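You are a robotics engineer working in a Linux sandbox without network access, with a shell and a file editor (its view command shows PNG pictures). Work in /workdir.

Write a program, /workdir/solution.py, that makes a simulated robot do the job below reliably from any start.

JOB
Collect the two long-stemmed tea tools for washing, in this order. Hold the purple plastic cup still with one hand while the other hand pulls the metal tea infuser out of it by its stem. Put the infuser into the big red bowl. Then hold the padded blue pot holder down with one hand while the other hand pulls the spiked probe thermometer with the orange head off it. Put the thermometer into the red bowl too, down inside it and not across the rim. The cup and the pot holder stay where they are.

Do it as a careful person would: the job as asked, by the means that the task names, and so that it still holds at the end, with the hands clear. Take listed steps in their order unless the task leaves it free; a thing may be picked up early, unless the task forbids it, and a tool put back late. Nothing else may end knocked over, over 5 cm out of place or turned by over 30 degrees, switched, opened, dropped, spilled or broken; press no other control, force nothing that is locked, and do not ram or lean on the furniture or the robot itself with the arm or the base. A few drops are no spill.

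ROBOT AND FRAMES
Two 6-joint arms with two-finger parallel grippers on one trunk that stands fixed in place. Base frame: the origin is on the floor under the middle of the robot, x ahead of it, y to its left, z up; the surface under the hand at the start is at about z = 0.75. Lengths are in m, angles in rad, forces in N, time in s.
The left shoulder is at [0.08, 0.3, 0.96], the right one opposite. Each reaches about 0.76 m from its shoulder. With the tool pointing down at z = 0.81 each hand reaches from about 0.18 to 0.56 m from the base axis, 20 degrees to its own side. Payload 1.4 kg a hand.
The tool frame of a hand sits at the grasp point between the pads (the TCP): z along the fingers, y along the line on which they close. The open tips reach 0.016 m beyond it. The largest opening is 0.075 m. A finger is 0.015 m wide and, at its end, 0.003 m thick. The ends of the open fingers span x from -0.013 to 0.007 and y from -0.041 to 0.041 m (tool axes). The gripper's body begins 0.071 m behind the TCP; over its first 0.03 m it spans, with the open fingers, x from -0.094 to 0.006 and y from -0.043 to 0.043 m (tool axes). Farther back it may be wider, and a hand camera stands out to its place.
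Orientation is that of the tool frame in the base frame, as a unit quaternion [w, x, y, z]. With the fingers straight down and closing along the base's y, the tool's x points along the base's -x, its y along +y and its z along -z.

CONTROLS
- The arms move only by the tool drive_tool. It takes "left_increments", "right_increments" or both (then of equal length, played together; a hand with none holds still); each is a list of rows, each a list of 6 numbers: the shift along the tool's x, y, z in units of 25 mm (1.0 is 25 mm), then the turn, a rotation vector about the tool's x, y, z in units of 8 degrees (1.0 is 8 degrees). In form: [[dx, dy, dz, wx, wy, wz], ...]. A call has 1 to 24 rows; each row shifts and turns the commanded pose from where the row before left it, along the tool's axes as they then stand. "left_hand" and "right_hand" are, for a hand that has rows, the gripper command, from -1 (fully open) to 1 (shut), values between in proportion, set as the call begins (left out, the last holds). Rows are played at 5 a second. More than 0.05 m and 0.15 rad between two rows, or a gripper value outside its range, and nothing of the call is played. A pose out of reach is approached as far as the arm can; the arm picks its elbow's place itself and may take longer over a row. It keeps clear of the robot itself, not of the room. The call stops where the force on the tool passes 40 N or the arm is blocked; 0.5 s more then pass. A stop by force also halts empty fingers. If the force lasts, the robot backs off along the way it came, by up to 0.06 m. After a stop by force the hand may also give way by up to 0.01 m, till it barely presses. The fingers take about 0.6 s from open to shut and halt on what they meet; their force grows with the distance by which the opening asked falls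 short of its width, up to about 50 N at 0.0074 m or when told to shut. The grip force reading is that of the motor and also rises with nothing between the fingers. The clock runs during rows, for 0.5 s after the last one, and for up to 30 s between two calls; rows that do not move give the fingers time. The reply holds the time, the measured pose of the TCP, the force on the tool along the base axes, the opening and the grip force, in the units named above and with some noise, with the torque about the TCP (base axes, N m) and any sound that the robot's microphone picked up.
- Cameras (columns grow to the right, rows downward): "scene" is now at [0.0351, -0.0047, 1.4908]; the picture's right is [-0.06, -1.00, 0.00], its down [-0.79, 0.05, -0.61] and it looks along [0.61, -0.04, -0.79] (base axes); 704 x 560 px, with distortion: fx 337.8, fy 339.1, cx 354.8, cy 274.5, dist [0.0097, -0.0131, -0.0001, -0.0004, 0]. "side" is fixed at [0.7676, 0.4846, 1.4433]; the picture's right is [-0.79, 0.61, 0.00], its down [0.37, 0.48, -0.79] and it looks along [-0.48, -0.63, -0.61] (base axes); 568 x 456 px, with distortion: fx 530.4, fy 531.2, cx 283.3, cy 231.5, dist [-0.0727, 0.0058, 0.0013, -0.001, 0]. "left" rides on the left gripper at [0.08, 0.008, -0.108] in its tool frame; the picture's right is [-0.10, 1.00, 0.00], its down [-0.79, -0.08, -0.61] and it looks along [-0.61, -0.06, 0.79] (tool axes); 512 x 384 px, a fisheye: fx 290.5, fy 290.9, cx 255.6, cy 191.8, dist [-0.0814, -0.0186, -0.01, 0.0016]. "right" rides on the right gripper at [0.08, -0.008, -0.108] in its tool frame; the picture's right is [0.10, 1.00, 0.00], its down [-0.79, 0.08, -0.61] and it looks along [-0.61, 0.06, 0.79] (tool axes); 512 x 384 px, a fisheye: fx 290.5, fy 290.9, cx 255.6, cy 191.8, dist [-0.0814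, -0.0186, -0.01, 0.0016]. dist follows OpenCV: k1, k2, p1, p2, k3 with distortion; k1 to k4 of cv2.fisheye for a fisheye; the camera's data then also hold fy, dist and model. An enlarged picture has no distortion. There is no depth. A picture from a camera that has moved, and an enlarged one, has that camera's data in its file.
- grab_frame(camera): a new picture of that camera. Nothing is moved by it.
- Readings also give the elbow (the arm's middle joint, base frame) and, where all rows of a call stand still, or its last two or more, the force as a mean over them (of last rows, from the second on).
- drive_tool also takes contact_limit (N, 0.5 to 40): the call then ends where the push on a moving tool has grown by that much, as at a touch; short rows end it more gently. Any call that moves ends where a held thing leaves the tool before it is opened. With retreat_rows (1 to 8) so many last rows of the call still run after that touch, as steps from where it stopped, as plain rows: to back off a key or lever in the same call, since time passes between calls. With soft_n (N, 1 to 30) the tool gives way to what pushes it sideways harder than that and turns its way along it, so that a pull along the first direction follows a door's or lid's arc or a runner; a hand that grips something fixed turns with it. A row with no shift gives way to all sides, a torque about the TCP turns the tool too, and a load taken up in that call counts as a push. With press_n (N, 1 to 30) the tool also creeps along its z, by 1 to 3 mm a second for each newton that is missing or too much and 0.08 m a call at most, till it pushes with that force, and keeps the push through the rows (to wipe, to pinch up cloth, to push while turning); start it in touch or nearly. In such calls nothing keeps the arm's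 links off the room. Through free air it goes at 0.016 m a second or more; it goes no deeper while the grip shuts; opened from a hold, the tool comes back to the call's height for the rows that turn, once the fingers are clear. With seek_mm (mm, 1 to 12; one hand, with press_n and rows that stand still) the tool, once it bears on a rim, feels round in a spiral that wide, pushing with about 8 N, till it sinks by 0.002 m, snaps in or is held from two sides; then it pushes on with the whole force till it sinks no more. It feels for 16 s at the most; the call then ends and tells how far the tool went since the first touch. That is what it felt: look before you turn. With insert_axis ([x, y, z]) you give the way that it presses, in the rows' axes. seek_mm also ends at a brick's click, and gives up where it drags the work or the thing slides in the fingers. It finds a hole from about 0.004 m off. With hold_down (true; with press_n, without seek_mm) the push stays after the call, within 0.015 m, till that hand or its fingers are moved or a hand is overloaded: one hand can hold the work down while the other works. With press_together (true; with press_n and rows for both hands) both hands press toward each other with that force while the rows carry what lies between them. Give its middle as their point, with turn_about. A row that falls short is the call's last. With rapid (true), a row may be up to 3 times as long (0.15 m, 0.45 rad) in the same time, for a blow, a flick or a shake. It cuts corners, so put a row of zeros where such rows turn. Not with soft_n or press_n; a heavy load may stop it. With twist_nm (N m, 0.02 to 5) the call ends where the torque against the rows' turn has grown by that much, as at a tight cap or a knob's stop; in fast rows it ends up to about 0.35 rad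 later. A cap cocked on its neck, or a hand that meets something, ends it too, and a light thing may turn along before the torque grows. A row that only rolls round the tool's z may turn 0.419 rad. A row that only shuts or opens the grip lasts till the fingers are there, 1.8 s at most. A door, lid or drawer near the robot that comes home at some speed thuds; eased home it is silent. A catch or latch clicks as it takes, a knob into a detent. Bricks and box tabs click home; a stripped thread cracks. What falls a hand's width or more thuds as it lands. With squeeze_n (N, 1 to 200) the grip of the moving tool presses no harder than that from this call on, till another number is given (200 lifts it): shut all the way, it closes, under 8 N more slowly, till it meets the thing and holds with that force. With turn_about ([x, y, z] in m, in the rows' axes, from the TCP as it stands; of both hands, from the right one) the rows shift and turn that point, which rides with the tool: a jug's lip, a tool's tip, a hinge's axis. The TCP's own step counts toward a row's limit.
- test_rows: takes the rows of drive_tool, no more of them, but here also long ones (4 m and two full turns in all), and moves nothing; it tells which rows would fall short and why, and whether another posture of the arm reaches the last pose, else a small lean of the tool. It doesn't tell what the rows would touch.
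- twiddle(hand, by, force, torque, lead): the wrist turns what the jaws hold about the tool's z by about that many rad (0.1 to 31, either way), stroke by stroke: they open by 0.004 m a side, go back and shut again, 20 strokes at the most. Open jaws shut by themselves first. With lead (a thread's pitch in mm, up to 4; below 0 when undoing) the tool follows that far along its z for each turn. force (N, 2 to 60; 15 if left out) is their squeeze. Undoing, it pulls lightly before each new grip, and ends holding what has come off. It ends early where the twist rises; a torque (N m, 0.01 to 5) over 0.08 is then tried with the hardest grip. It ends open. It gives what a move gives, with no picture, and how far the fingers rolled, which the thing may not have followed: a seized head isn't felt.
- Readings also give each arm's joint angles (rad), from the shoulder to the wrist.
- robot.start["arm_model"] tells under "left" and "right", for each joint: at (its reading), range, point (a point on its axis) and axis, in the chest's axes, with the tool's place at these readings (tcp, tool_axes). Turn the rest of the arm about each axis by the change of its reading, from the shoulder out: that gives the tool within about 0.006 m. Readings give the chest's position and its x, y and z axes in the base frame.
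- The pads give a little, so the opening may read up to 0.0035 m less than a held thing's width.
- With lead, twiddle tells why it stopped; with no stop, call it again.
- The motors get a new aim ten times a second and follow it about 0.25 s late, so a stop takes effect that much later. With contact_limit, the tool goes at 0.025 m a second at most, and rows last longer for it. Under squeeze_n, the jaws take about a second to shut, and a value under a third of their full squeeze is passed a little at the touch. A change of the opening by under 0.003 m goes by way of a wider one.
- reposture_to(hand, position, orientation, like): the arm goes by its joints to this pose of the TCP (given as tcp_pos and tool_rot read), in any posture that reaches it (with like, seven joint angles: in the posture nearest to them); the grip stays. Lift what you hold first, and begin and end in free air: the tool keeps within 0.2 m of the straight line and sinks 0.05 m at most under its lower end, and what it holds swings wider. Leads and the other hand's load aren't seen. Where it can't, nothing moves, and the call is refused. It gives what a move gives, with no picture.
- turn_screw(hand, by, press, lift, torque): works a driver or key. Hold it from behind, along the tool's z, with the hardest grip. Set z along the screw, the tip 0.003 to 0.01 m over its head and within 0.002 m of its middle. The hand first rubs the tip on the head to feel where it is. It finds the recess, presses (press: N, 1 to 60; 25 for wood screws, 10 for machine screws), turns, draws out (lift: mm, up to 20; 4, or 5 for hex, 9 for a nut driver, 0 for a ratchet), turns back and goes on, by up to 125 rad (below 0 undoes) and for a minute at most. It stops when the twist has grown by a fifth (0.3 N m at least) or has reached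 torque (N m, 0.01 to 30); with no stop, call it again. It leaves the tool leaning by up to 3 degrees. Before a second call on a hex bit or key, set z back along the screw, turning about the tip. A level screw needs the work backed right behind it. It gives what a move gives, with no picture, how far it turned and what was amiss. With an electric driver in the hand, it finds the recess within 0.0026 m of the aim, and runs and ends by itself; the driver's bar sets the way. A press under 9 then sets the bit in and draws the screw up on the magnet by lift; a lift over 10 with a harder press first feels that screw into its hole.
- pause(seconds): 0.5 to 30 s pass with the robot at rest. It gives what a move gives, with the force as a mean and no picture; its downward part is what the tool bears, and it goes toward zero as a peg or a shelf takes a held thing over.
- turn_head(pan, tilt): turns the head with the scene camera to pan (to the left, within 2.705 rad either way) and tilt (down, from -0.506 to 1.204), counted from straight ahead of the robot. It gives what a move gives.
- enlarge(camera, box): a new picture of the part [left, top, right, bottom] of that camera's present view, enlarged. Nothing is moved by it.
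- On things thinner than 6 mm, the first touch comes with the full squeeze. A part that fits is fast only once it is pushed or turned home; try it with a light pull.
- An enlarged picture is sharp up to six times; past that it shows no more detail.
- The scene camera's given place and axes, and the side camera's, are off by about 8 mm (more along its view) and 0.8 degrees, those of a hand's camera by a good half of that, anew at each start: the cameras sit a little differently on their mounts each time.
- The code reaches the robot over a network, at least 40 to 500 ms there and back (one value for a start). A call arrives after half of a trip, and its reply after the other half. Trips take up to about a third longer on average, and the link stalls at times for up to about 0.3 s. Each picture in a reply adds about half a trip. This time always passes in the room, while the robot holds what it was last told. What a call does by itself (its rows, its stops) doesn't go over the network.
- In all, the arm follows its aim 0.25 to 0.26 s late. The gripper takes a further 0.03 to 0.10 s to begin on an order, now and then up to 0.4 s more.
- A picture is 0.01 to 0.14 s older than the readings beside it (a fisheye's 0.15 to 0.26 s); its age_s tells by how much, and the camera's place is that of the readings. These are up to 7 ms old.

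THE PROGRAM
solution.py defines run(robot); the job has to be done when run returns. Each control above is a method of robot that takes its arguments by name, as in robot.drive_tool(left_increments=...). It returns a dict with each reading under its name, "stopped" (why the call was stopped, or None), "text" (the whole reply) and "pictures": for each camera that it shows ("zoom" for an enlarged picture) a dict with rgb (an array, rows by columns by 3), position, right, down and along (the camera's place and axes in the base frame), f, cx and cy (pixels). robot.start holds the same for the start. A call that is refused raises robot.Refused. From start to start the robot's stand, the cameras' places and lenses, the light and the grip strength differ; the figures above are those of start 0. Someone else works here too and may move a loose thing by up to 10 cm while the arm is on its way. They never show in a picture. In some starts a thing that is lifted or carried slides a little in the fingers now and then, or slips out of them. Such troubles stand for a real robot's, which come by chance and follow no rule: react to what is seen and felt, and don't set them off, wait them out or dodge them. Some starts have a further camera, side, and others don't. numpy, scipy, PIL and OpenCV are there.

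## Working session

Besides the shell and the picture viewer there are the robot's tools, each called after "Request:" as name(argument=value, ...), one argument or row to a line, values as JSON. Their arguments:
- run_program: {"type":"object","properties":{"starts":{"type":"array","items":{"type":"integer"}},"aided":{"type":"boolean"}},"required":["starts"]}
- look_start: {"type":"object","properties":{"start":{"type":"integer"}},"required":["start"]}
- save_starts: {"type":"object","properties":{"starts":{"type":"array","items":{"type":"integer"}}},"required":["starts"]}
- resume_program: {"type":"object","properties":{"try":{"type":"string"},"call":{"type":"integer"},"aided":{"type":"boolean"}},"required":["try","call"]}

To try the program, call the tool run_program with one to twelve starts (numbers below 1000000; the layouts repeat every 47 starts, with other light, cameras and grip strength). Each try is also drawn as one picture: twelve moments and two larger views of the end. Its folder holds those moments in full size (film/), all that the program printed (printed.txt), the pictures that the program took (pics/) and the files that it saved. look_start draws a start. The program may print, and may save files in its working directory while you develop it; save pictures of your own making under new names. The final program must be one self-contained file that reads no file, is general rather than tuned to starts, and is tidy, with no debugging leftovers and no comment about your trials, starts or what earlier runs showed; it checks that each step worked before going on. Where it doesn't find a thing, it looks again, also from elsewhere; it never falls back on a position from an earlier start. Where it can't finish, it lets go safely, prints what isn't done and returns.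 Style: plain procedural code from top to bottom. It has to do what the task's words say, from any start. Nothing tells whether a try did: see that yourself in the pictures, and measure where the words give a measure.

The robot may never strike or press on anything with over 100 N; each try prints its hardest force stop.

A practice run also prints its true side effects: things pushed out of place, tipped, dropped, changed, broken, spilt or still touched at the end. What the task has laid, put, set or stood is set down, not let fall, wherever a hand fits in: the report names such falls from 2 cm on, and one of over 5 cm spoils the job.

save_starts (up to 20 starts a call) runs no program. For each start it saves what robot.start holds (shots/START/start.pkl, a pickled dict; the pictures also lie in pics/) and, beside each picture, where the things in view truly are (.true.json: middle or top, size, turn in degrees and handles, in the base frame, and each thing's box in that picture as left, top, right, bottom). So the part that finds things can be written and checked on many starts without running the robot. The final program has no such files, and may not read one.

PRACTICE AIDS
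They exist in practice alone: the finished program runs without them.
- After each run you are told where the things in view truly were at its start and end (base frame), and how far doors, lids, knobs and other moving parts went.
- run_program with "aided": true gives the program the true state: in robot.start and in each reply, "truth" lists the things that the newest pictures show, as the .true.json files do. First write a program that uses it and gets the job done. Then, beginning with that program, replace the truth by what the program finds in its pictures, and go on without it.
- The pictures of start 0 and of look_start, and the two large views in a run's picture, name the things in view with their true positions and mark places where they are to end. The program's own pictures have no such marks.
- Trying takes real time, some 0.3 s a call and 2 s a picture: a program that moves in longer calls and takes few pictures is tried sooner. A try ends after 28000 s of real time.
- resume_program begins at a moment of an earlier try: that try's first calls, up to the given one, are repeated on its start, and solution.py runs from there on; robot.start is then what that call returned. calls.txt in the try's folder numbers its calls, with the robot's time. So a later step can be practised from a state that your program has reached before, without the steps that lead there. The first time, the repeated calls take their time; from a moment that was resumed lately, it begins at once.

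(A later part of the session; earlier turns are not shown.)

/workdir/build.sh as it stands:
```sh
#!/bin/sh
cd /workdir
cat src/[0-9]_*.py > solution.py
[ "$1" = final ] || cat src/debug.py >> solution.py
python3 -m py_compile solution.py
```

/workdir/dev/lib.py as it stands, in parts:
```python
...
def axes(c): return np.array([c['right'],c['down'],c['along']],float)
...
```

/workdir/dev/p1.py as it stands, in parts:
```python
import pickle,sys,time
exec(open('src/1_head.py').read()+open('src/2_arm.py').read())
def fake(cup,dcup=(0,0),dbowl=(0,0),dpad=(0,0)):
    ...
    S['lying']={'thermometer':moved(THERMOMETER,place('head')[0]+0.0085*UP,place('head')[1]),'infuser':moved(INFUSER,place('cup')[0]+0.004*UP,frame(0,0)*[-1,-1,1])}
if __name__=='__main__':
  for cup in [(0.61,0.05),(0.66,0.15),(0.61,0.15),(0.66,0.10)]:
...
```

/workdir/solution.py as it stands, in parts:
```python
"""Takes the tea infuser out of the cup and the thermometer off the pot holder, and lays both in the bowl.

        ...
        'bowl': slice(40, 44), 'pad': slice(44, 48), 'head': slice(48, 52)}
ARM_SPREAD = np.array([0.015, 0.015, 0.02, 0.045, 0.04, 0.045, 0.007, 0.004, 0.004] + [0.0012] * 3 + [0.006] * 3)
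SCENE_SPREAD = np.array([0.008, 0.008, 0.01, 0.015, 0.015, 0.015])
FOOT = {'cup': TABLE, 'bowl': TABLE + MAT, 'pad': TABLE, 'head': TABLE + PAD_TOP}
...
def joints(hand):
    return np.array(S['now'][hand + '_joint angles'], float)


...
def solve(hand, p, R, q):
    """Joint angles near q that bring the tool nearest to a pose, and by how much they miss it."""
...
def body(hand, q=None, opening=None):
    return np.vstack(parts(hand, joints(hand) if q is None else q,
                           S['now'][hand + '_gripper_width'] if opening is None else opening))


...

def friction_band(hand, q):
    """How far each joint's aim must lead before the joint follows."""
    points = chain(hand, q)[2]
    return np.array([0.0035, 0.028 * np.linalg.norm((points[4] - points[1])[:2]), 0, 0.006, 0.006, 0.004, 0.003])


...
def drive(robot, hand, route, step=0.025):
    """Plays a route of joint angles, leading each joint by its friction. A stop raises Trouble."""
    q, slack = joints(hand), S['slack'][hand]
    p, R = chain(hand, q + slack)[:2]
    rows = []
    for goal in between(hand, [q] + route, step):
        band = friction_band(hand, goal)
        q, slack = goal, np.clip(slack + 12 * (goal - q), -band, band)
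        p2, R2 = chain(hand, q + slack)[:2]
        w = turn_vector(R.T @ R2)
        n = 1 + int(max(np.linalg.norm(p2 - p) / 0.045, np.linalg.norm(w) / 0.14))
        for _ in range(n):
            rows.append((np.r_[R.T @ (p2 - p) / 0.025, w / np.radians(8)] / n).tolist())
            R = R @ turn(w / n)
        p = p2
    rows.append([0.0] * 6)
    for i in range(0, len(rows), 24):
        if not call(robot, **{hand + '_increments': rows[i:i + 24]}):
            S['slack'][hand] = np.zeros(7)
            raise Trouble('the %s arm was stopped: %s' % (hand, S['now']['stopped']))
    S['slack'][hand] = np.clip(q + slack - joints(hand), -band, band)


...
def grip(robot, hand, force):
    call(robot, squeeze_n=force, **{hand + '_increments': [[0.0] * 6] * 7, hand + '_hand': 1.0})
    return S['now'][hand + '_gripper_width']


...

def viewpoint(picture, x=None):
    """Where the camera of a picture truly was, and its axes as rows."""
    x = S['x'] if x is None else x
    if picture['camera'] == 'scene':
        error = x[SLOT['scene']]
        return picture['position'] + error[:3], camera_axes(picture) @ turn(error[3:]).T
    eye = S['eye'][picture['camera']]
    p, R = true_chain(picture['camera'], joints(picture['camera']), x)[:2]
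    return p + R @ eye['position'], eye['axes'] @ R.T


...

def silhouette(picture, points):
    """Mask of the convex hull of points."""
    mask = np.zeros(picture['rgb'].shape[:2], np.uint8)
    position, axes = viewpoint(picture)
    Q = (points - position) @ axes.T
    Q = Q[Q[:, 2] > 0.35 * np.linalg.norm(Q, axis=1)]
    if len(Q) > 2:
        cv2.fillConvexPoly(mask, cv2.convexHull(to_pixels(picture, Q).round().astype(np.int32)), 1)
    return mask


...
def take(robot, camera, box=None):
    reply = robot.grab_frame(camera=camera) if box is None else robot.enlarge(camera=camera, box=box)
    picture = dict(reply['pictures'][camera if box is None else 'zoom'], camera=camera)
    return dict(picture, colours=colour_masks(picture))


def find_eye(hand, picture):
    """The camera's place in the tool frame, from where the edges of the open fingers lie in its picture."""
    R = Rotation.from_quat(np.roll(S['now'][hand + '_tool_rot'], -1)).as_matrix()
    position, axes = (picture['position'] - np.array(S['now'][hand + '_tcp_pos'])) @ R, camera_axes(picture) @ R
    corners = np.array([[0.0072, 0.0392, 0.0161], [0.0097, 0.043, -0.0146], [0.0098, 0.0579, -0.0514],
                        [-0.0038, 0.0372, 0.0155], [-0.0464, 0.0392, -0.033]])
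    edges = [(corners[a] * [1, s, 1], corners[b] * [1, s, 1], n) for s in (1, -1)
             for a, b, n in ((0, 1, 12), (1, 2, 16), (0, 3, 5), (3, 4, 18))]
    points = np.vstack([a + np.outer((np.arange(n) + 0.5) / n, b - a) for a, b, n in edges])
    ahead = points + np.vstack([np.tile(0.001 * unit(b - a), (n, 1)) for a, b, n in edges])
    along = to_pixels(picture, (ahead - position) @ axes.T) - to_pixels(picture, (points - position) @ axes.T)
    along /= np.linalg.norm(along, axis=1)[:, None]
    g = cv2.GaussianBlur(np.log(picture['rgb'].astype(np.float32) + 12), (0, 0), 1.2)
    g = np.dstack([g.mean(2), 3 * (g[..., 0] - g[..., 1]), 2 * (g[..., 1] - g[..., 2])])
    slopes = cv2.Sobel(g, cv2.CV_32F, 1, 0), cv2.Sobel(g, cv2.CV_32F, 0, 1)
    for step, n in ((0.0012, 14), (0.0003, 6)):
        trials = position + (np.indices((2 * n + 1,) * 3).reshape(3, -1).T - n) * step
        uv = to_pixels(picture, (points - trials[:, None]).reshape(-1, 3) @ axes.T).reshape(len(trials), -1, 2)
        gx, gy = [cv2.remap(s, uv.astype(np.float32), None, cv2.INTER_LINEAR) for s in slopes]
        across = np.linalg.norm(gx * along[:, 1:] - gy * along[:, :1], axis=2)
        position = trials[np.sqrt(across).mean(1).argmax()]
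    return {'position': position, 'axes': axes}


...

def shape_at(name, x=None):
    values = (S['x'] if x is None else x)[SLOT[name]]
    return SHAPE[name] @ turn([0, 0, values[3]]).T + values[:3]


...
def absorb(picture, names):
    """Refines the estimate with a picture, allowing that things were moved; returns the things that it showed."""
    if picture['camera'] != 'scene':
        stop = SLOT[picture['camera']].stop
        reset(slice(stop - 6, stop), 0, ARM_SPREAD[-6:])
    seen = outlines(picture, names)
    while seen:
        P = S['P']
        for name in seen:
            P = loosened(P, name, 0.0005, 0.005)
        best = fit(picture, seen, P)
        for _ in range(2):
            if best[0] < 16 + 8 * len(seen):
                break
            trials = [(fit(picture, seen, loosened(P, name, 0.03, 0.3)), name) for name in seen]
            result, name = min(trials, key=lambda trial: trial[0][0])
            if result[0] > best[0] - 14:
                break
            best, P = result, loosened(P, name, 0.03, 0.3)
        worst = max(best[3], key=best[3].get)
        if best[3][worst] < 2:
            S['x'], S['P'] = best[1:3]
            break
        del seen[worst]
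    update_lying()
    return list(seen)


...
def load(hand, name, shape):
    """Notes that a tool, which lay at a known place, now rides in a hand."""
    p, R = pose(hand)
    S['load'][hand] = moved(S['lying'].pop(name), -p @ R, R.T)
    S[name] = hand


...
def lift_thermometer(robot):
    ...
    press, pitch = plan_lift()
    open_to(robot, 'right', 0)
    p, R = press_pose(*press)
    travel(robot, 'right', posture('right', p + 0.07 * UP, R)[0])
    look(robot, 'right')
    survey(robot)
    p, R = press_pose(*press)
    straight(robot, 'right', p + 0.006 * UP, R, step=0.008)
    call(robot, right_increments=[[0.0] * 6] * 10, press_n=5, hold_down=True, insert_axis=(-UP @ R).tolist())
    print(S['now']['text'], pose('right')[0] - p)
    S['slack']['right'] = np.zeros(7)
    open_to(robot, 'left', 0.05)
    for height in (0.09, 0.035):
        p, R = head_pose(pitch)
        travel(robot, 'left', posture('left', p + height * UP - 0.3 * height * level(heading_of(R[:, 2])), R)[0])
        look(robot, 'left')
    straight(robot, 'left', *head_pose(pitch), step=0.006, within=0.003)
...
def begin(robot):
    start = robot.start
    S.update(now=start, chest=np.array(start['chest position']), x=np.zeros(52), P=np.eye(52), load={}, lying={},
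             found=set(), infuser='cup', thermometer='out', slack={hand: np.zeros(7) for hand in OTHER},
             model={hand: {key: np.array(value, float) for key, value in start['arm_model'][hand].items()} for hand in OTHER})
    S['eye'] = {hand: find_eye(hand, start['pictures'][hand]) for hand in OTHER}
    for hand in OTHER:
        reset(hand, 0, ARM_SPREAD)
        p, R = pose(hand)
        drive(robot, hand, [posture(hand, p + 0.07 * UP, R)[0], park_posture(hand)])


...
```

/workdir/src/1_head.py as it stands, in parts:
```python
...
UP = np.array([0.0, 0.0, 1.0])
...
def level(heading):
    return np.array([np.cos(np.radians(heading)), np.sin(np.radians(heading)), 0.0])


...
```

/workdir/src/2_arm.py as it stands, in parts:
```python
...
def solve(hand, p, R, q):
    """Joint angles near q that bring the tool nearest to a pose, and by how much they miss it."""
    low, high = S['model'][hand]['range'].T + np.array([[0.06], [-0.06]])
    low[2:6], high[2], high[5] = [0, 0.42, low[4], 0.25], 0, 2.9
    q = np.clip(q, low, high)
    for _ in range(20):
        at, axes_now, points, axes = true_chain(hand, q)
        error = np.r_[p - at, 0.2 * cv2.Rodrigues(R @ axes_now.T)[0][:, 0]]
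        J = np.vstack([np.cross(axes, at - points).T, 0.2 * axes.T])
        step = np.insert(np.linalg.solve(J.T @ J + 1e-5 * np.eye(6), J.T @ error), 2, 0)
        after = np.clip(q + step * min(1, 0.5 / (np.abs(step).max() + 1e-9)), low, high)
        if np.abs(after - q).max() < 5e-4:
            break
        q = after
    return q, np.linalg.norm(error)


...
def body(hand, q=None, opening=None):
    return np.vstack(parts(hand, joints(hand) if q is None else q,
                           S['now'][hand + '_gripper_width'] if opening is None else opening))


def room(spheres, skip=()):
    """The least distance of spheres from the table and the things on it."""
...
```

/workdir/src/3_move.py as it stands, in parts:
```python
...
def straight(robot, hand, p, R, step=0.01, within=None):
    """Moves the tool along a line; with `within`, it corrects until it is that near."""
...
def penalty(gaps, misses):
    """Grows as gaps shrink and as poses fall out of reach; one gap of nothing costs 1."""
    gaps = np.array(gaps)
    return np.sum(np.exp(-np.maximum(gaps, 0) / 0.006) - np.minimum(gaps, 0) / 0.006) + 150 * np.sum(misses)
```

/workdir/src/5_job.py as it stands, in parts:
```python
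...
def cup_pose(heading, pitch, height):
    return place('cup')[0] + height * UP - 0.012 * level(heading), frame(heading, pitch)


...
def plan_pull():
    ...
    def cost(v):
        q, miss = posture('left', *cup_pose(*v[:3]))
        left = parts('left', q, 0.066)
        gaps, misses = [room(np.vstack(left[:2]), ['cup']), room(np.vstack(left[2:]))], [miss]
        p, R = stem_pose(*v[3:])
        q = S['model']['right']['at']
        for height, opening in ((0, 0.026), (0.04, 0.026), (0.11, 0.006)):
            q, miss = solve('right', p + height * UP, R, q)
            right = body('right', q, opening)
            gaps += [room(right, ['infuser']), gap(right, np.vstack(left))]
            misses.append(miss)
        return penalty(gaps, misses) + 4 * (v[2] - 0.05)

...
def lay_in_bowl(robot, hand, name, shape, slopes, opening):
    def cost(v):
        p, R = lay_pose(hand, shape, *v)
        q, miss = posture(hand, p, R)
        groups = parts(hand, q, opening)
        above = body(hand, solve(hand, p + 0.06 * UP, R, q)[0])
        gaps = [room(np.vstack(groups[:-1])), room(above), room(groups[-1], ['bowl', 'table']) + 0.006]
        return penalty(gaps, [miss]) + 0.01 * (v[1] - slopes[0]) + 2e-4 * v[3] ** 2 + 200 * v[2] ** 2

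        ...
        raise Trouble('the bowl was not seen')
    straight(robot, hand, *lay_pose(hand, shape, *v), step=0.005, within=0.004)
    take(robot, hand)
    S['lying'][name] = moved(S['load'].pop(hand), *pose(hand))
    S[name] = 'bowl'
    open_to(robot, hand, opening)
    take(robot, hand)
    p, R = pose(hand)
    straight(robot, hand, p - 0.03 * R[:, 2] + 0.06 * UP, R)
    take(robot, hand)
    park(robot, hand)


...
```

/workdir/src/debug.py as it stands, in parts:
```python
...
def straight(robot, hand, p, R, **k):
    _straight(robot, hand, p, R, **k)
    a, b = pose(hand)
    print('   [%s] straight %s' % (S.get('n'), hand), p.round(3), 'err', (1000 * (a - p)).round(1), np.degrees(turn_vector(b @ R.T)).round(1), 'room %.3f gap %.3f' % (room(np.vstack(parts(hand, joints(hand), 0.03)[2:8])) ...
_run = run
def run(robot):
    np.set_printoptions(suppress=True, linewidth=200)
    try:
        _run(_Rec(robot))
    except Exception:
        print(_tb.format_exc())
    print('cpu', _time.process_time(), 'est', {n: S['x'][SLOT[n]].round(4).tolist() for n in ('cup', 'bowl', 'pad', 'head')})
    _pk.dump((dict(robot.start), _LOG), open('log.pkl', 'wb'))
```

```bash
cd /workdir && cat > dev/fake.py <<'EOF'
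"""kinematic stand-in with flat-colour pictures, to catch coding and planning errors"""
import pickle,sys,time,glob,copy,numpy as np,cv2
from scipy.spatial.transform import Rotation
src=''.join(open(f).read() for f in sorted(glob.glob('/workdir/src/[0-9]_*.py')))
def module(debug=False):
    g={};exec(compile(src+(open('/workdir/src/debug.py').read().replace("_pk.dump(","(lambda *a:0)(").replace("open('log.pkl', 'wb')","0") if debug else ''),'solution.py','exec'),g);return g
class Fake:
    class Refused(Exception):pass
    def __init__(s,n,seed,move=None):
        s.T=T=module();s.start=st=pickle.load(open(f'/workdir/shots/{n}/start.pkl','rb'));S=s.S=T['S'];rng=np.random.default_rng(seed)
        S.update(now=dict(st),chest=np.array(st['chest position']),x=np.zeros(len(T['SLOT']) and max(v.stop for v in T['SLOT'].values())),load={},lying={},infuser='cup',thermometer='out',model={h:{k:np.array(v,float) for k,v in st['arm_model'][h].items()} for h in('left','right')})
        S['eye']={h:T['find_eye'](h,st['pictures'][h]) for h in('left','right')}
        cup=np.array([(0.61,0.05),(0.66,0.15),(0.61,0.15),(0.66,0.10),(0.61,0.10)][n%5]);SL=T['SLOT']
        for h in('left','right'):S['x'][SL[h]][:9]=rng.normal(size=9)*T['ARM_SPREAD'][:9]*0.7
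        S['x'][SL['scene']]=rng.normal(size=6)*T['SCENE_SPREAD']*0.6
        S['x'][SL['cup']]=[*cup,0.75,0];S['x'][SL['bowl']]=[*(cup+[-0.16,-0.2]),0.754,0]
        S['x'][SL['pad']]=[*(cup+[-0.191,0.019]),0.75,0];S['x'][SL['head']]=[*(cup+[-0.18,0.064]),0.762,-np.pi/2]
        s.move=move;T['update_lying']();s.n=0;s.worst={};s.head=(0,0.92)
    def reply(s,**k): return dict(copy.copy(s.S['now']),**{'stopped':None,'text':'','pictures':{},**k})
    def turn_head(s,pan,tilt): s.head=pan,tilt;return s.reply()
    def pause(s,seconds): return s.reply()
    def drive_tool(s,**k):
        T,S=s.T,s.S;s.n+=1
        for h in('left','right'):
            rows=k.get(h+'_increments')
            if rows is None:continue
            assert 1<=len(rows)<=24
            if h+'_hand' in k:
                w=(1-k[h+'_hand'])/2*0.075;p,R=T['pose'](h)
                if h in S['load'] and w>S['now'][h+'_gripper_width']:
                    nm='infuser' if S['infuser']==h else 'thermometer';S['lying'][nm]=T['moved'](S['load'].pop(h),p,R);S[nm]='bowl';print('   FAKE release',nm,'gap to bowl %.4f'%T['room'](S['lying'][nm],['infuser','thermometer','table']))
                if 'squeeze_n' in k and w==0:
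                    for nm,P,ww in(('cup',T['place']('cup')[0]+[0,0,0.06],0.063),('infuser',T['place']('cup')[0]+[0,0,0.112],0.004),('thermometer',T['place']('head')[0]+[0,0,0.016],0.026)):
                        if np.linalg.norm(P-p)<0.025:
                            w=ww;print('   FAKE grip',nm,((P-p)@R*1000).round(1))
                            if nm!='cup':S['load'][h]=T['moved'](S['lying'].pop(nm),-p@R,R.T);S[nm]=h
                S['now'][h+'_gripper_width']=w
            q=T['joints'](h);slack=s.__dict__.setdefault(h,np.zeros(7));aim=q+slack;p,R=T['chain'](h,aim)[:2]
            if 'press_n' in k: rows=[list(np.array(k['insert_axis'])*(T['pose'](h)[0][2]-0.762-0.016)/0.025)+[0,0,0]]
            for r in rows:
                r=np.array(r);assert np.linalg.norm(r[:3])*0.025<=0.05 and np.linalg.norm(r[3:])*np.radians(8)<=0.15
                p=p+R@r[:3]*0.025;R=R@T['turn'](r[3:]*np.radians(8))
                for it in range(8):
                    a,A,pts,ax=T['chain'](h,aim);J=np.vstack([np.cross(ax,a-pts).T,0.2*ax.T])
                    aim=aim+np.insert(np.linalg.solve(J.T@J+1e-6*np.eye(6),J.T@np.r_[p-a,0.2*T['turn_vector'](R@A.T)]),2,0)
                b=T['friction_band'](h,q);q=np.clip(q,aim-b,aim+b);S['now'][h+'_joint angles']=q.round(3)
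                g=T['parts'](h,q,S['now'][h+'_gripper_width']);o=T['body'](T['OTHER'][h])
                for nm,v in(('body',T['room'](np.vstack(g[2:8]))),('fingers',T['room'](np.vstack(g[:2]),['cup','infuser','thermometer','pad','table'])),('hands',T['gap'](np.vstack(g),o))):
                    if v<s.worst.get((h,nm),(1,))[0]:s.worst[h,nm]=(round(float(v),4),s.n)
            s.__dict__[h]=aim-q
            if s.move:
                nm,d=s.move;P=T['place'](nm)[0]
                if np.linalg.norm(T['pose'](h)[0]-P)<0.17:
                    for m in(['pad','head'] if nm=='pad' else [nm]):S['x'][T['SLOT'][m]][:2]+=d
                    T['update_lying']();s.move=None;print('   FAKE moved',nm,d)
        return s.reply()
    def draw(s,pic,cam):
        T,S=s.T,s.S;pic=dict(pic,camera=cam);im=np.zeros(pic['rgb'].shape,np.uint8);im[:]=(110,85,75);pos=T['viewpoint'](pic)[0]
        it=[(9,T['shape_at']('pad'),(50,90,200)),(np.linalg.norm(T['place']('cup')[0]-pos),T['shape_at']('cup'),(90,50,120)),(np.linalg.norm(T['place']('bowl')[0]-pos),T['shape_at']('bowl'),(200,60,40))]
        if S['thermometer']=='out':
            d=np.linalg.norm(T['place']('head')[0]-pos);it+=[(d,T['shape_at']('head'),(200,60,40)),(d,T['skin'](S['lying']['thermometer'][-12:]),(150,150,150))]
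        for h in('left','right'):
            g=T['parts'](h,T['joints'](h),S['now'][h+'_gripper_width'])
            it+=[(np.linalg.norm(x[:,:3].mean(0)-pos),T['skin'](x),(40,40,40)) for x in(g[:3]+g[8:] if h==cam else g)]
        for d,P,c in sorted(it,key=lambda x:-x[0]):im[cv2.erode(T['silhouette'](pic,P),np.ones((2,2),np.uint8))>0]=c
        pic['rgb']=im;del pic['camera'];return pic
    def scene(s):
        R=s.T['frame'](np.degrees(s.head[0]),np.degrees(s.head[1]))
        return dict(rgb=np.zeros((560,704,3),np.uint8),position=np.array([0.035,0,1.49]),right=-R[:,1],down=R[:,0],along=R[:,2],f=338.,cx=352.,cy=280.)
    def grab_frame(s,camera): return s.reply(pictures={camera:s.draw(s.scene() if camera=='scene' else s.start['pictures'][camera],camera)})
    def enlarge(s,camera,box):
        c=s.scene();k=704/(box[2]-box[0]);c.update(f=338*k,cx=(352-box[0])*k,cy=(280-box[1])*k,rgb=np.zeros((int((box[3]-box[1])*k),704,3),np.uint8))
        return s.reply(pictures={'zoom':s.draw(c,camera)})
if __name__=='__main__':
    mv=(sys.argv[3],np.array(sys.argv[4:6],float)) if len(sys.argv)>3 else None
    f=Fake(int(sys.argv[1]),int(sys.argv[2]),mv);module(True)['run'](f);print(f.worst)
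EOF
time python3 dev/fake.py 1 0
```

```text
   [5] scene dtcp  {'cup': [-7, -4, 1], 'bowl': [-20, 5, -1], 'pad': [40, 4, 0], 'head': [1, 3, 0]} [(10, {'cup': 0.4, 'bowl': 0.3, 'pad': 0.1, 'head': 0.3})] 1 
plan_pull [-79.901  24.618   0.062  32.331   4.85 ] 1.02
   [8] left dtcp [-5.0, -8.0, -1.0] {'cup': [2, 8, -1], 'bowl': [1, 7, 1], 'head': [1, 6, 1]} [(11, {'cup': 0.4, 'bowl': 0.3, 'head': 0.2})] 1 
   [10] left dtcp [0.0, 0.0, -1.0] {'cup': [0, 0, 0], 'bowl': [-1, 0, 0], 'head': [0, 1, 0]} [(11, {'cup': 0.3, 'bowl': 0.4, 'head': 0.3})] 1 
plan_pull [-78.266  24.839   0.066  55.      2.   ] 0.81
   [11] straight left [0.644 0.18  0.816] err [0.1 0.3 0.1] [0. 0. 0.] room 0.017 gap 0.504
   [12] left dtcp [-0.0, 1.0, -0.0] {'cup': [0, 0, 0], 'bowl': [0, 0, 0]} [(9, {'cup': 0.6, 'bowl': 0.4})] 1 
   [13] straight left [0.649 0.156 0.816] err [0.  0.1 0.1] [-0.  0.  0.] room 0.017 gap 0.503
   FAKE grip cup [ 0.6 -0.4 13.8]
cup width 0.063
   [15] left dtcp [1.0, 0.0, 0.0] {'cup': [0, 0, 0], 'bowl': [0, 0, 0]} [(13, {'cup': 0.6, 'bowl': 0.4})] 1 
   [18] right dtcp [11.0, 0.0, 10.0] {'cup': [1, 4, 0], 'bowl': [2, 3, 0], 'head': [1, 3, 0]} [(16, {'cup': 0.4, 'bowl': 0.4, 'head': 0.3})] 1 
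   [20] right dtcp [-0.0, -3.0, -8.0] {'bowl': [3, 2, -1]} [(39, {'bowl': 0.4})] 2 [(97, {'bowl': 8.1})]
   [22] right dtcp [1.0, 1.0, 3.0] {} [] 0 
   [23] straight right [0.65  0.146 0.862] err [-0.4  0.3 -0.8] [-0.   0.1 -0. ] room 0.009 gap 0.011
   [24] right dtcp [-4.0, -0.0, 3.0] {'cup': [2, 3, 0]} [(8, {'cup': 0.4})] 1 
   [25] straight right [0.652 0.149 0.862] err [ 0.  -0.3 -1.1] [-0.1  0.1 -0. ] room 0.009 gap 0.012
   FAKE grip infuser [4.8 1.1 1.1]
stem width 0.004
   [29] straight right [0.652 0.148 0.973] err [ 0.  0. -1.] [-0.  0. -0.] room 0.023 gap 0.017
   [32] straight left [0.643 0.215 0.826] err [-15.5  -1.1 -22.4] [-0.4  4.6  0. ] room 0.006 gap 0.057
lay [-52.607  19.013   0.001   3.356] 0.06
   [36] right dtcp [4.0, 1.0, 4.0] {'cup': [-1, -1, 0], 'bowl': [-3, -1, 0]} [(33, {'cup': 1.0, 'bowl': 0.4})] 3 [(23, {'cup': 1.2, 'bowl': 0.3})]
   [37] straight right [ 0.524 -0.082  0.856] err [ 0.1  0.1 -0. ] [ 0. -0. -0.] room 0.030 gap 0.324
   [38] right dtcp [0.0, -0.0, 0.0] {'bowl': [-1, 0, 0]} [(9, {'bowl': 0.3})] 1 
   [39] straight right [ 0.524 -0.082  0.821] err [ 0.  -0.2 -0.2] [-0.  0.  0.] room 0.030 gap 0.335
   FAKE release infuser gap to bowl -0.0048
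   [43] straight right [ 0.517 -0.077  0.909] err [18.7  9.2  3.3] [ 2.2 -4.4  0. ] room 0.030 gap 0.296
   [46] scene dtcp  {'cup': [0, 0, 0], 'bowl': [1, 0, 0], 'pad': [0, 0, 0], 'head': [0, 0, 0]} [(10, {'cup': 0.5, 'bowl': 0.3, 'pad': 0.1, 'head': 0.4})] 1 
plan_lift [-0.06   0.022 -0.759 42.    85.   ] 0.42
   [50] right dtcp [0.0, -1.0, 1.0] {'cup': [0, -1, 0], 'bowl': [0, 0, 0], 'head': [0, -1, 0]} [(18, {'cup': 0.5, 'bowl': 0.3, 'head': 0.3})] 1 
   [51] scene dtcp  {'cup': [0, 0, 0], 'bowl': [0, 0, 0], 'pad': [0, 0, 0]} [(7, {'cup': 0.4, 'bowl': 0.3, 'pad': 0.0})] 1 
   [52] straight right [0.397 0.191 0.784] err [0.4 0.5 0.4] [ 0.1 -0.1 -0. ] room 0.028 gap 0.072
 [ 0.00019612  0.00013662 -0.0013637 ]
   [56] left dtcp [-1.0, -0.0, -1.0] {'cup': [-1, 0, 0], 'bowl': [0, 0, 0], 'head': [0, 0, 0]} [(13, {'cup': 0.5, 'bowl': 0.4, 'head': 0.4})] 1 
   [58] left dtcp [0.0, 0.0, 0.0] {'cup': [-1, 0, 0], 'head': [0, 0, 0]} [(11, {'cup': 0.7, 'head': 0.3})] 1 
   [59] straight left [0.475 0.218 0.781] err [-0.2 -0.1 -0.3] [-0.   0.1 -0. ] room 0.030 gap 0.021
   [60] left dtcp [-0.0, 0.0, 0.0] {'cup': [0, 0, 0], 'head': [0, 0, 0]} [(15, {'cup': 0.9, 'head': 0.2})] 1 
   FAKE grip thermometer [-3.5  0.1  2.9]
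head width 0.026
   [62] left dtcp [0.0, -0.0, -0.0] {'cup': [0, 0, 0]} [(13, {'cup': 0.9})] 1 
   [63] straight left [0.474 0.248 0.82 ] err [ 0.   0.2 -0.1] [ 0. -0.  0.] room 0.030 gap 0.016

   [65] straight right [0.374 0.191 0.827] err [  0.3  -3.3 -10.8] [-0.9  0.6  0. ] room 0.030 gap 0.038
lay [27.756 12.    -0.01  -7.645] 0.16
   [70] left dtcp [0.0, 0.0, 0.0] {'bowl': [0, 0, 0]} [(4, {'bowl': 0.3})] 1 
   [71] straight left [ 0.451 -0.082  0.855] err [-0.1 -0.  -0.3] [-0.  0.  0.] room 0.030 gap 0.204
   [72] left dtcp [-0.0, 0.0, -0.0] {'bowl': [0, 0, 0]} [(4, {'bowl': 0.3})] 1 
   [73] straight left [ 0.451 -0.082  0.82 ] err [ 0.  -0.2  0.1] [-0.1  0.   0. ] room 0.024 gap 0.214
   FAKE release thermometer gap to bowl -0.0003
   [77] straight left [ 0.441 -0.083  0.909] err [-20.9  20.8 -39. ] [ 6.2  6.2 -0. ] room 0.030 gap 0.200
cpu 28.673662924 est {'cup': [0.6525, 0.1516, 0.7501, 0.3042], 'bowl': [0.4962, -0.0484, 0.7538, 0.6844], 'pad': [0.4635, 0.1696, 0.7499, 0.009], 'head': [0.4745, 0.2143, 0.762, 4.7179]}
{('left', 'body'): (-0.0117, 5), ('left', 'fingers'): (0.0117, 47), ('left', 'hands'): (0.0133, 35), ('right', 'body'): (0.0097, 12), ('right', 'fingers'): (0.0239, 25), ('right', 'hands'): (0.0096, 16)}
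real	0m27.738s
user	0m28.072s
sys	0m0.673s
```

```bash
cd /workdir && python3 - <<'EOF'
import re
s=open('src/2_arm.py').read()
old=s[s.index("        J = np.vstack([np.cross(axes, at - points).T"):s.index("        if np.abs(after - q)")]
new='''        J = np.insert(np.vstack([np.cross(axes, at - points).T, 0.2 * axes.T]), 2, 0, axis=1)
        for _ in range(2):
            step = np.linalg.solve(J.T @ J + 1e-5 * np.eye(7), J.T @ error)
            J[:, ((q <= low) & (step < 0)) | ((q >= high) & (step > 0))] = 0
        after = np.clip(q + step * min(1, 0.5 / (np.abs(step).max() + 1e-9)), low, high)
'''
s=s.replace(old,new)
open('src/2_arm.py','w').write(s)
s=open('src/5_job.py').read()
s=s.replace('''        gaps, misses = [room(np.vstack(left[:2]), ['cup']), room(np.vstack(left[2:]))], [miss]
''','''        p, R = cup_pose(*v[:3])
        gaps = [room(np.vstack(left[:2]), ['cup']), room(np.vstack(left[2:]))]
        misses = [miss, solve('left', p - 0.04 * level(v[0]), R, q)[1]]
''')
s=s.replace("((0, 0.026), (0.04, 0.026), (0.11, 0.006))","((0, 0.026), (0.035, 0.026), (0.07, 0.026), (0.11, 0.006))")
s=s.replace('''        above = body(hand, solve(hand, p + 0.06 * UP, R, q)[0])
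        gaps = [room(np.vstack(groups[:-1])), room(above), room(groups[-1], ['bowl', 'table']) + 0.006]
        return penalty(gaps, [miss])''','''        q, miss_above = solve(hand, p + 0.07 * UP, R, q)
        gaps = [room(np.vstack(groups[:-1])), room(body(hand, q)), room(groups[-1], ['bowl', 'table']) + 0.006]
        return penalty(gaps, [miss, miss_above])''')
s=s.replace("straight(robot, hand, p - 0.03 * R[:, 2] + 0.06 * UP, R)","straight(robot, hand, p + 0.07 * UP, R)")
open('src/5_job.py','w').write(s)
EOF
time python3 dev/fake.py 1 0 | grep -v "dtcp"; python3 dev/fake.py 0 1| grep -v "dtcp"; ./build.sh
```

```text
plan_pull [-79.901  22.801   0.062  27.343   5.302] 1.34
plan_pull [-78.488  22.83    0.062  28.475   7.112] 1.38
   [11] straight left [0.647 0.182 0.813] err [0.4 0.4 0.5] [ 0.  -0.1  0. ] room 0.009 gap 0.504
   [13] straight left [0.651 0.157 0.813] err [-0.1 -0.  -0.2] [0.  0.1 0. ] room 0.008 gap 0.503
   FAKE grip cup [-2.5 -0.1 12.3]
cup width 0.063
   [23] straight right [0.648 0.148 0.863] err [ 0.2 -0.3 -0.1] [-0. -0. -0.] room 0.013 gap 0.004
   [25] straight right [0.652 0.15  0.863] err [ 0.  -0.1 -0.2] [ 0.  0. -0.] room 0.014 gap 0.004
   FAKE grip infuser [3.4 0.3 3.1]
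stem width 0.004
   [29] straight right [0.652 0.15  0.975] err [-0.  -0.  -0.6] [-0.  0. -0.] room 0.030 gap 0.019
   [32] straight left [0.644 0.213 0.822] err [-0.4 -0.   0.1] [-0.  -0.1  0.2] room 0.018 gap 0.052
lay [-52.793  22.963  -0.003   4.232] 0.1
   [37] straight right [ 0.521 -0.084  0.863] err [-0.3  0.  -0.3] [-0.   0.1  0. ] room 0.030 gap 0.324
   [39] straight right [ 0.521 -0.084  0.828] err [-0.   0.2 -0.2] [-0. -0. -0.] room 0.030 gap 0.337
   FAKE release infuser gap to bowl -0.0049
   [43] straight right [ 0.521 -0.084  0.898] err [ 0.1  0.  -0.4] [0. 0. 0.] room 0.030 gap 0.313
plan_lift [-0.06   0.022 -0.759 42.    85.   ] 0.41
   [52] straight right [0.398 0.19  0.784] err [0.2 0.7 0.6] [ 0.2 -0.1 -0. ] room 0.028 gap 0.072
 [ 0.00007037  0.00038608 -0.00068645]
   [59] straight left [0.477 0.218 0.78 ] err [ 0.4 -0.4  0.2] [-0.  -0.1 -0. ] room 0.030 gap 0.021
   FAKE grip thermometer [-3.1 -0.3  3. ]
head width 0.026
   [63] straight left [0.477 0.248 0.82 ] err [ 0.  -0.1  0.1] [-0. -0.  0.] room 0.030 gap 0.016

   [65] straight right [0.376 0.191 0.827] err [-2.7 -1.3 -9.9] [-0.8  0.2  0. ] room 0.030 gap 0.042
lay [-111.704   13.46     0.012   11.14 ] 0.22
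   [70] straight left [ 0.529 -0.002  0.855] err [-0.4 -0.   0. ] [0. 0. 0.] room 0.030 gap 0.273
   [72] straight left [ 0.529 -0.002  0.82 ] err [-0.3 -0.  -0.4] [ 0.   0.1 -0. ] room 0.020 gap 0.288
   FAKE release thermometer gap to bowl -0.0001
   [76] straight left [ 0.528 -0.002  0.89 ] err [-0.2  0.1 -0.2] [ 0.  0. -0.] room 0.030 gap 0.295
cpu 26.986115844 est {'cup': [0.6552, 0.1509, 0.75, -0.025], 'bowl': [0.4983, -0.0491, 0.7541, 0.6691], 'pad': [0.466, 0.1688, 0.75, 0.0075], 'head': [0.4774, 0.214, 0.7619, 4.7174]}
{('left', 'body'): (0.008, 18), ('left', 'fingers'): (0.0164, 45), ('left', 'hands'): (0.0138, 35), ('right', 'body'): (0.0058, 12), ('right', 'fingers'): (0.0247, 25), ('right', 'hands'): (0.0047, 14)}
plan_pull [-89.142  23.75    0.063  23.777  10.891] 0.79
plan_pull [-89.142  23.855   0.064  23.767  12.017] 0.78
   [11] straight left [0.613 0.086 0.814] err [-0.2 -0.3  0.1] [-0.  0. -0.] room 0.013 gap 0.462
   [13] straight left [0.614 0.061 0.814] err [-0.1 -0.1 -0.5] [0. 0. 0.] room 0.012 gap 0.440
   FAKE grip cup [-1.3 -0.  12.6]
cup width 0.063
   [23] straight right [0.606 0.044 0.864] err [ 0.1 -0.3 -0.3] [-0.  0. -0.] room 0.025 gap 0.007
   [25] straight right [0.609 0.046 0.864] err [-0.1  0.1 -0.1] [0. 0. 0.] room 0.026 gap 0.007
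   FAKE grip infuser [4.3 0.7 1.5]
stem width 0.004
   [29] straight right [0.609 0.046 0.976] err [ 0.   0.  -0.2] [ 0. -0.  0.] room 0.030 gap 0.018
   [32] straight left [0.614 0.11  0.824] err [-0.4 -0.3  0.2] [ 0.  -0.1  0.1] room 0.023 gap 0.051
lay [12.16  22.265  0.     0.221] 0.1
   [36] straight right [ 0.495 -0.142  0.862] err [ 0.   0.1 -0.1] [-0. -0.  0.] room 0.030 gap 0.414
   [38] straight right [ 0.494 -0.142  0.827] err [-0.1  0.1  0. ] [-0.1 -0.  -0. ] room 0.030 gap 0.414
   FAKE release infuser gap to bowl -0.0035
   [42] straight right [ 0.494 -0.142  0.897] err [-0.1 -0.1 -0.3] [-0.   0.1  0. ] room 0.030 gap 0.413
plan_lift [-0.052  0.059 41.837 44.003 69.9  ] 0.26
   [50] straight right [0.358 0.011 0.784] err [-0.3  0.  -0.2] [-0.  0.  0.] room 0.027 gap 0.288
 [-0.00030062 -0.00000924  0.0000141 ]
   [57] straight left [0.434 0.116 0.782] err [-0.1 -0.1  0.1] [-0.  0. -0.] room 0.030 gap 0.030
   FAKE grip thermometer [-2.5  0.1  5.1]
head width 0.026
   [61] straight left [0.434 0.146 0.821] err [-0.1 -0.1 -0. ] [-0.  0.  0.] room 0.030 gap 0.059

   [63] straight right [ 0.342 -0.003  0.829] err [-2.4 -1.2 -4.4] [-0.6  0.2  0.2] room 0.030 gap 0.075
lay [-58.004  12.      0.015   7.617] 0.4
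   [67] straight left [ 0.435 -0.096  0.859] err [-0.1  0.2 -0.2] [0. 0. 0.] room 0.030 gap 0.198
   [69] straight left [ 0.434 -0.096  0.824] err [-0.2 -0.2 -0.2] [-0.  0. -0.] room 0.014 gap 0.207
   FAKE release thermometer gap to bowl -0.0008
   [73] straight left [ 0.434 -0.096  0.894] err [ 0.1 -0.1 -0.3] [ 0.  0. -0.] room 0.030 gap 0.184
cpu 26.902850275 est {'cup': [0.6116, 0.0465, 0.7504, -0.0029], 'bowl': [0.4528, -0.1505, 0.7538, 0.4037], 'pad': [0.423, 0.0671, 0.7499, 1.5671], 'head': [0.4338, 0.1121, 0.7622, 4.7095]}
{('left', 'body'): (0.0124, 18), ('left', 'fingers'): (0.0075, 42), ('left', 'hands'): (0.0199, 18), ('right', 'body'): (0.0162, 12), ('right', 'fingers'): (0.021, 24), ('right', 'hands'): (0.0073, 14)}
real	0m25.869s
user	0m26.330s
sys	0m0.727s
```

Request:
run_program(
  starts=[0,1],
  aided=true,
)

```text
start 0: the program ran to its end; ended at 80 s after 35 calls; force stops 0; side effects: none; picture: runs/007_start0/film.png
truly, at the start (base frame, m): purple plastic cup middle [0.61, 0.05, 0.798], turned -90.0 degrees; tea infuser middle [0.61, 0.05, 0.824], turned -90.0 degrees; popcorn bowl top [0.45, -0.15, 0.76], turned -90.0 degrees; pot holder middle [0.43, 0.069, 0.758], turned -90.0 degrees; probe thermometer middle [0.43, 0.056, 0.77], turned -90.0 degrees; popcorn bowl middle [0.45, -0.15, 0.805], turned -90.0 degrees; cork placemat middle [0.43, 0.35, 0.752], turned -90.0 degrees; cork placemat middle [0.43, -0.25, 0.752], turned -90.0 degrees; slice of bread middle [0.729, 0.286, 0.771]; bread board middle [0.73, 0.345, 0.757], turned -90.0 degrees; slice of bread middle [0.729, 0.404, 0.771]
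truly, at the end (base frame, m): purple plastic cup middle [0.61, 0.05, 0.798], turned -90.0 degrees; tea infuser middle [0.61, 0.05, 0.824], turned -90.0 degrees; popcorn bowl top [0.45, -0.15, 0.76], turned -90.0 degrees; pot holder middle [0.43, 0.069, 0.758], turned -90.0 degrees; probe thermometer middle [0.43, 0.056, 0.77], turned -90.0 degrees; popcorn bowl middle [0.45, -0.15, 0.805], turned -90.0 degrees; slice of bread middle [0.729, 0.286, 0.771]; cork placemat middle [0.43, 0.35, 0.752], turned -90.0 degrees; cork placemat middle [0.43, -0.25, 0.752], turned -90.0 degrees; bread board middle [0.73, 0.345, 0.757], turned -90.0 degrees; basil plant middle [0.889, 0.055, 0.865], turned -90.0 degrees; slice of bread middle [0.729, 0.404, 0.771]
ad': 1.9})] 7 [(67, {'cup': 0.6, 'bowl': 1.2, 'head': 0.3})]
   [23] scene dtcp  {'cup': [20, -2, 0], 'bowl': [1, 0, 0], 'pad': [0, -1, 0], 'head': [-1, -1, 0]} [(98, {'cup': 6.3, 'bowl': 0.7, 'pad': 0.4, 'head': 0.3})] 5 [(98, {'cup': 6.3, 'bowl': 0.7, 'pad': 0.4, 'head': 0.3})]
plan_pull [-87.805  26.079   0.066  55.      5.789] 0.91
   [25] left dtcp [2.0, -1.0, -1.0] {'cup': [-18, 4, 2], 'bowl': [1, 0, 0], 'head': [-11, -1, -1]} [(118, {'cup': 0.7, 'bowl': 0.8, 'head': 0.4})] 7 [(38, {'cup': 1.0, 'bowl': 0.7, 'head': 0.3})]
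   [27] left dtcp [1.0, 1.0, 2.0] {'cup': [1, 0, 0], 'bowl': [0, 0, 0], 'head': [0, 1, 0]} [(66, {'cup': 0.5, 'bowl': 1.1, 'head': 1.3})] 4 [(52, {'cup': 0.5, 'bowl': 1.0, 'head': 0.7})]
plan_pull [-91.423  25.665   0.064  24.152  13.   ] 0.88
   [28] straight left [0.605 0.094 0.808] err [-2.9 -0.5 -4.8] [ 0.2  0.8 -0.1] room 0.006 gap 0.469
   [29] left dtcp [-1.0, 1.0, 3.0] {'cup': [1, 0, -1], 'bowl': [0, 0, 0], 'head': [-38, -28, -3]} [(90, {'cup': 0.6, 'bowl': 1.3, 'head': 1.7})] 7 [(74, {'cup': 0.6, 'bowl': 1.3, 'head': 0.3})]
   [30] scene dtcp  {'cup': [18, -3, 0], 'bowl': [0, 0, 0], 'pad': [0, -1, 0], 'head': [0, -1, 0]} [(95, {'cup': 5.4, 'bowl': 0.8, 'pad': 0.3, 'head': 0.5})] 5 [(95, {'cup': 5.5, 'bowl': 0.8, 'pad': 0.3, 'head': 0.5})]
plan_pull [-88.135  25.347   0.066  24.939  12.173] 0.95
   [32] left dtcp [1.0, -1.0, -3.0] {'cup': [-16, 7, 3], 'bowl': [1, 0, 0], 'head': [-12, 1, 0]} [(105, {'cup': 0.8, 'bowl': 0.9, 'head': 0.5})] 7 [(35, {'cup': 1.1, 'bowl': 0.6, 'head': 0.5})]
   [34] left dtcp [-0.0, 0.0, 2.0] {'bowl': [-24, 0, -9]} [(401, {'cup': 13.1, 'bowl': 2.1, 'head': 1.5})] 15 [(45, {'bowl': 1.8})]
   [35] scene dtcp  {'cup': [12, -6, -1], 'bowl': [23, 0, 7], 'pad': [-3, 0, 0], 'head': [7, 1, 3]} [(196, {'cup': 1.4, 'bowl': 2.0, 'pad': 0.3, 'head': 0.6})] 9 [(96, {'cup': 2.1, 'bowl': 0.8, 'pad': 0.3, 'head': 0.6})]
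Traceback (most recent call last):
  File "solution.py", line 957, in run
    _run(_Rec(robot))
    ~~~~^^^^^^^^^^^^^
  File "solution.py", line 915, in run
    pull_infuser(robot)
    ~~~~~~~~~~~~^^^^^^^
  File "solution.py", line 752, in pull_infuser
    pull = hold_cup(robot)
  File "solution.py", line 735, in hold_cup
    raise Trouble('the cup could not be held')
<run_path>.Trouble: the cup could not be held

cpu 47.560018852 est {'cup': [0.6188, 0.0545, 0.7458, 0.0119], 'bowl': [0.4487, -0.1438, 0.753, 0.1816], 'pad': [0.4229, 0.077, 0.7478, -0.0234], 'head': [0.431, 0.1229, 0.765, 4.6784]}

start 1: the program ran to its end; ended at 212 s after 103 calls; force stops 0; side effects: none; picture: runs/007_start1/film.png
truly, at the start (base frame, m): purple plastic cup middle [0.66, 0.15, 0.798], turned -90.0 degrees; tea infuser middle [0.66, 0.15, 0.824], turned -90.0 degrees; popcorn bowl top [0.5, -0.05, 0.76], turned -90.0 degrees; pot holder middle [0.48, 0.169, 0.758], turned -90.0 degrees; probe thermometer middle [0.48, 0.156, 0.77], turned -90.0 degrees; popcorn bowl middle [0.5, -0.05, 0.805], turned -90.0 degrees; cork placemat middle [0.48, 0.45, 0.752], turned -90.0 degrees; cork placemat middle [0.48, -0.15, 0.752], turned -90.0 degrees; slice of bread middle [0.779, 0.386, 0.771]; bread board middle [0.78, 0.445, 0.757], turned -90.0 degrees; slice of bread middle [0.779, 0.504, 0.771]
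truly, at the end (base frame, m): purple plastic cup middle [0.652, 0.148, 0.798], turned -88.0 degrees; tea infuser middle [0.501, -0.042, 0.788], turned 30.0 degrees; popcorn bowl top [0.503, -0.053, 0.76], turned -87.0 degrees; pot holder middle [0.479, 0.166, 0.757], turned -90.0 degrees; probe thermometer middle [0.525, -0.059, 0.817], turned -3.0 degrees; popcorn bowl middle [0.503, -0.053, 0.805], turned -87.0 degrees; cork placemat middle [0.48, 0.451, 0.752], turned -90.0 degrees; cork placemat middle [0.48, -0.15, 0.752], turned -90.0 degrees
lay [ 8.373 12.    -0.004 -3.049] 0.13
   [76] left dtcp [-2.0, -0.0, -2.0] {'cup': [0, -1, 0], 'bowl': [0, 0, 0]} [(39, {'cup': 0.5, 'bowl': 1.0})] 3 [(32, {'cup': 0.4, 'bowl': 0.9})]
   [77] straight left [ 0.441 -0.058  0.851] err [ 0.6 -1.3  0.5] [-0.4 -0.6  0.1] room 0.030 gap 0.220
   [78] left dtcp [0.0, -1.0, 1.0] {'cup': [0, 0, 0]} [(54, {'cup': 0.4, 'bowl': 2.3})] 4 [(6, {'cup': 0.3})]
   [79] scene dtcp  {'cup': [1, -1, 0], 'bowl': [0, -1, 0], 'pad': [-1, -2, 0]} [(51, {'cup': 0.5, 'bowl': 1.9, 'pad': 0.6})] 4 [(45, {'cup': 0.5, 'bowl': 1.9, 'pad': 0.1})]
lay [ 3.322 12.    -0.006 -5.97 ] 0.14
   [81] left dtcp [-2.0, -2.0, -2.0] {'cup': [0, 0, 0], 'bowl': [0, 0, 0]} [(35, {'cup': 0.6, 'bowl': 1.0})] 3 [(25, {'cup': 0.5, 'bowl': 0.7})]
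   [82] straight left [ 0.441 -0.056  0.852] err [-0.  -0.2 -3.5] [ 0.3  0.3 -0.2] room 0.030 gap 0.233
   [83] left dtcp [1.0, 1.0, 2.0] {'cup': [0, 0, 0]} [(45, {'cup': 0.5, 'bowl': 2.0})] 4 [(7, {'cup': 0.5})]
   [84] scene dtcp  {'cup': [0, 0, 0], 'bowl': [0, -1, 0], 'pad': [0, -1, 0]} [(51, {'cup': 0.6, 'bowl': 1.4, 'pad': 0.3})] 4 [(49, {'cup': 0.6, 'bowl': 1.4, 'pad': 0.1})]
lay [ 1.226 12.632 -0.004 -3.71 ] 0.14
   [86] left dtcp [0.0, 1.0, -2.0] {'cup': [0, 0, 0], 'bowl': [0, 0, 0]} [(29, {'cup': 0.7, 'bowl': 0.8})] 1 
   [87] straight left [ 0.442 -0.054  0.852] err [-1.7  1.5 -6.3] [ 0.6  0.7 -0.3] room 0.030 gap 0.228
   [88] left dtcp [-1.0, -0.0, 2.0] {'cup': [0, 0, 0]} [(46, {'cup': 0.6, 'bowl': 2.2})] 4 [(10, {'cup': 0.6})]
   [89] scene dtcp  {'cup': [0, 0, 0], 'bowl': [0, 0, 0], 'pad': [0, -1, 0]} [(55, {'cup': 0.7, 'bowl': 1.3, 'pad': 0.2})] 4 [(55, {'cup': 0.7, 'bowl': 1.3, 'pad': 0.1})]
lay [ 7.424 12.192 -0.004 -4.261] 0.13
   [91] left dtcp [1.0, 1.0, -2.0] {'cup': [0, 0, 0], 'bowl': [0, 0, 0]} [(38, {'cup': 0.6, 'bowl': 1.1})] 3 [(32, {'cup': 0.6, 'bowl': 0.8})]
   [92] straight left [ 0.441 -0.06   0.852] err [ 3.2 -4.   7. ] [-0.7 -0.7  0.3] room 0.030 gap 0.219
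   [93] left dtcp [-1.0, -0.0, 1.0] {'cup': [0, 0, 0], 'bowl': [0, 0, 0]} [(48, {'cup': 0.7, 'bowl': 1.7})] 3 [(47, {'cup': 0.7, 'bowl': 1.8})]
   [96] straight left [ 0.441 -0.06   0.817] err [1.8 0.1 7.5] [-0.4 -0.4  0.2] room 0.030 gap 0.229
   [100] straight left [ 0.441 -0.058  0.87 ] err [-2.3  0.6 -5.8] [ 0.2  0.2 -0.3] room 0.030 gap 0.219
cpu 38.212736709 est {'cup': [0.649, 0.1514, 0.7484, -0.0082], 'bowl': [0.4971, -0.049, 0.7537, 0.5722], 'pad': [0.4613, 0.1688, 0.751, 0.0128], 'head': [0.4752, 0.2164, 0.7615, 4.711]}
```

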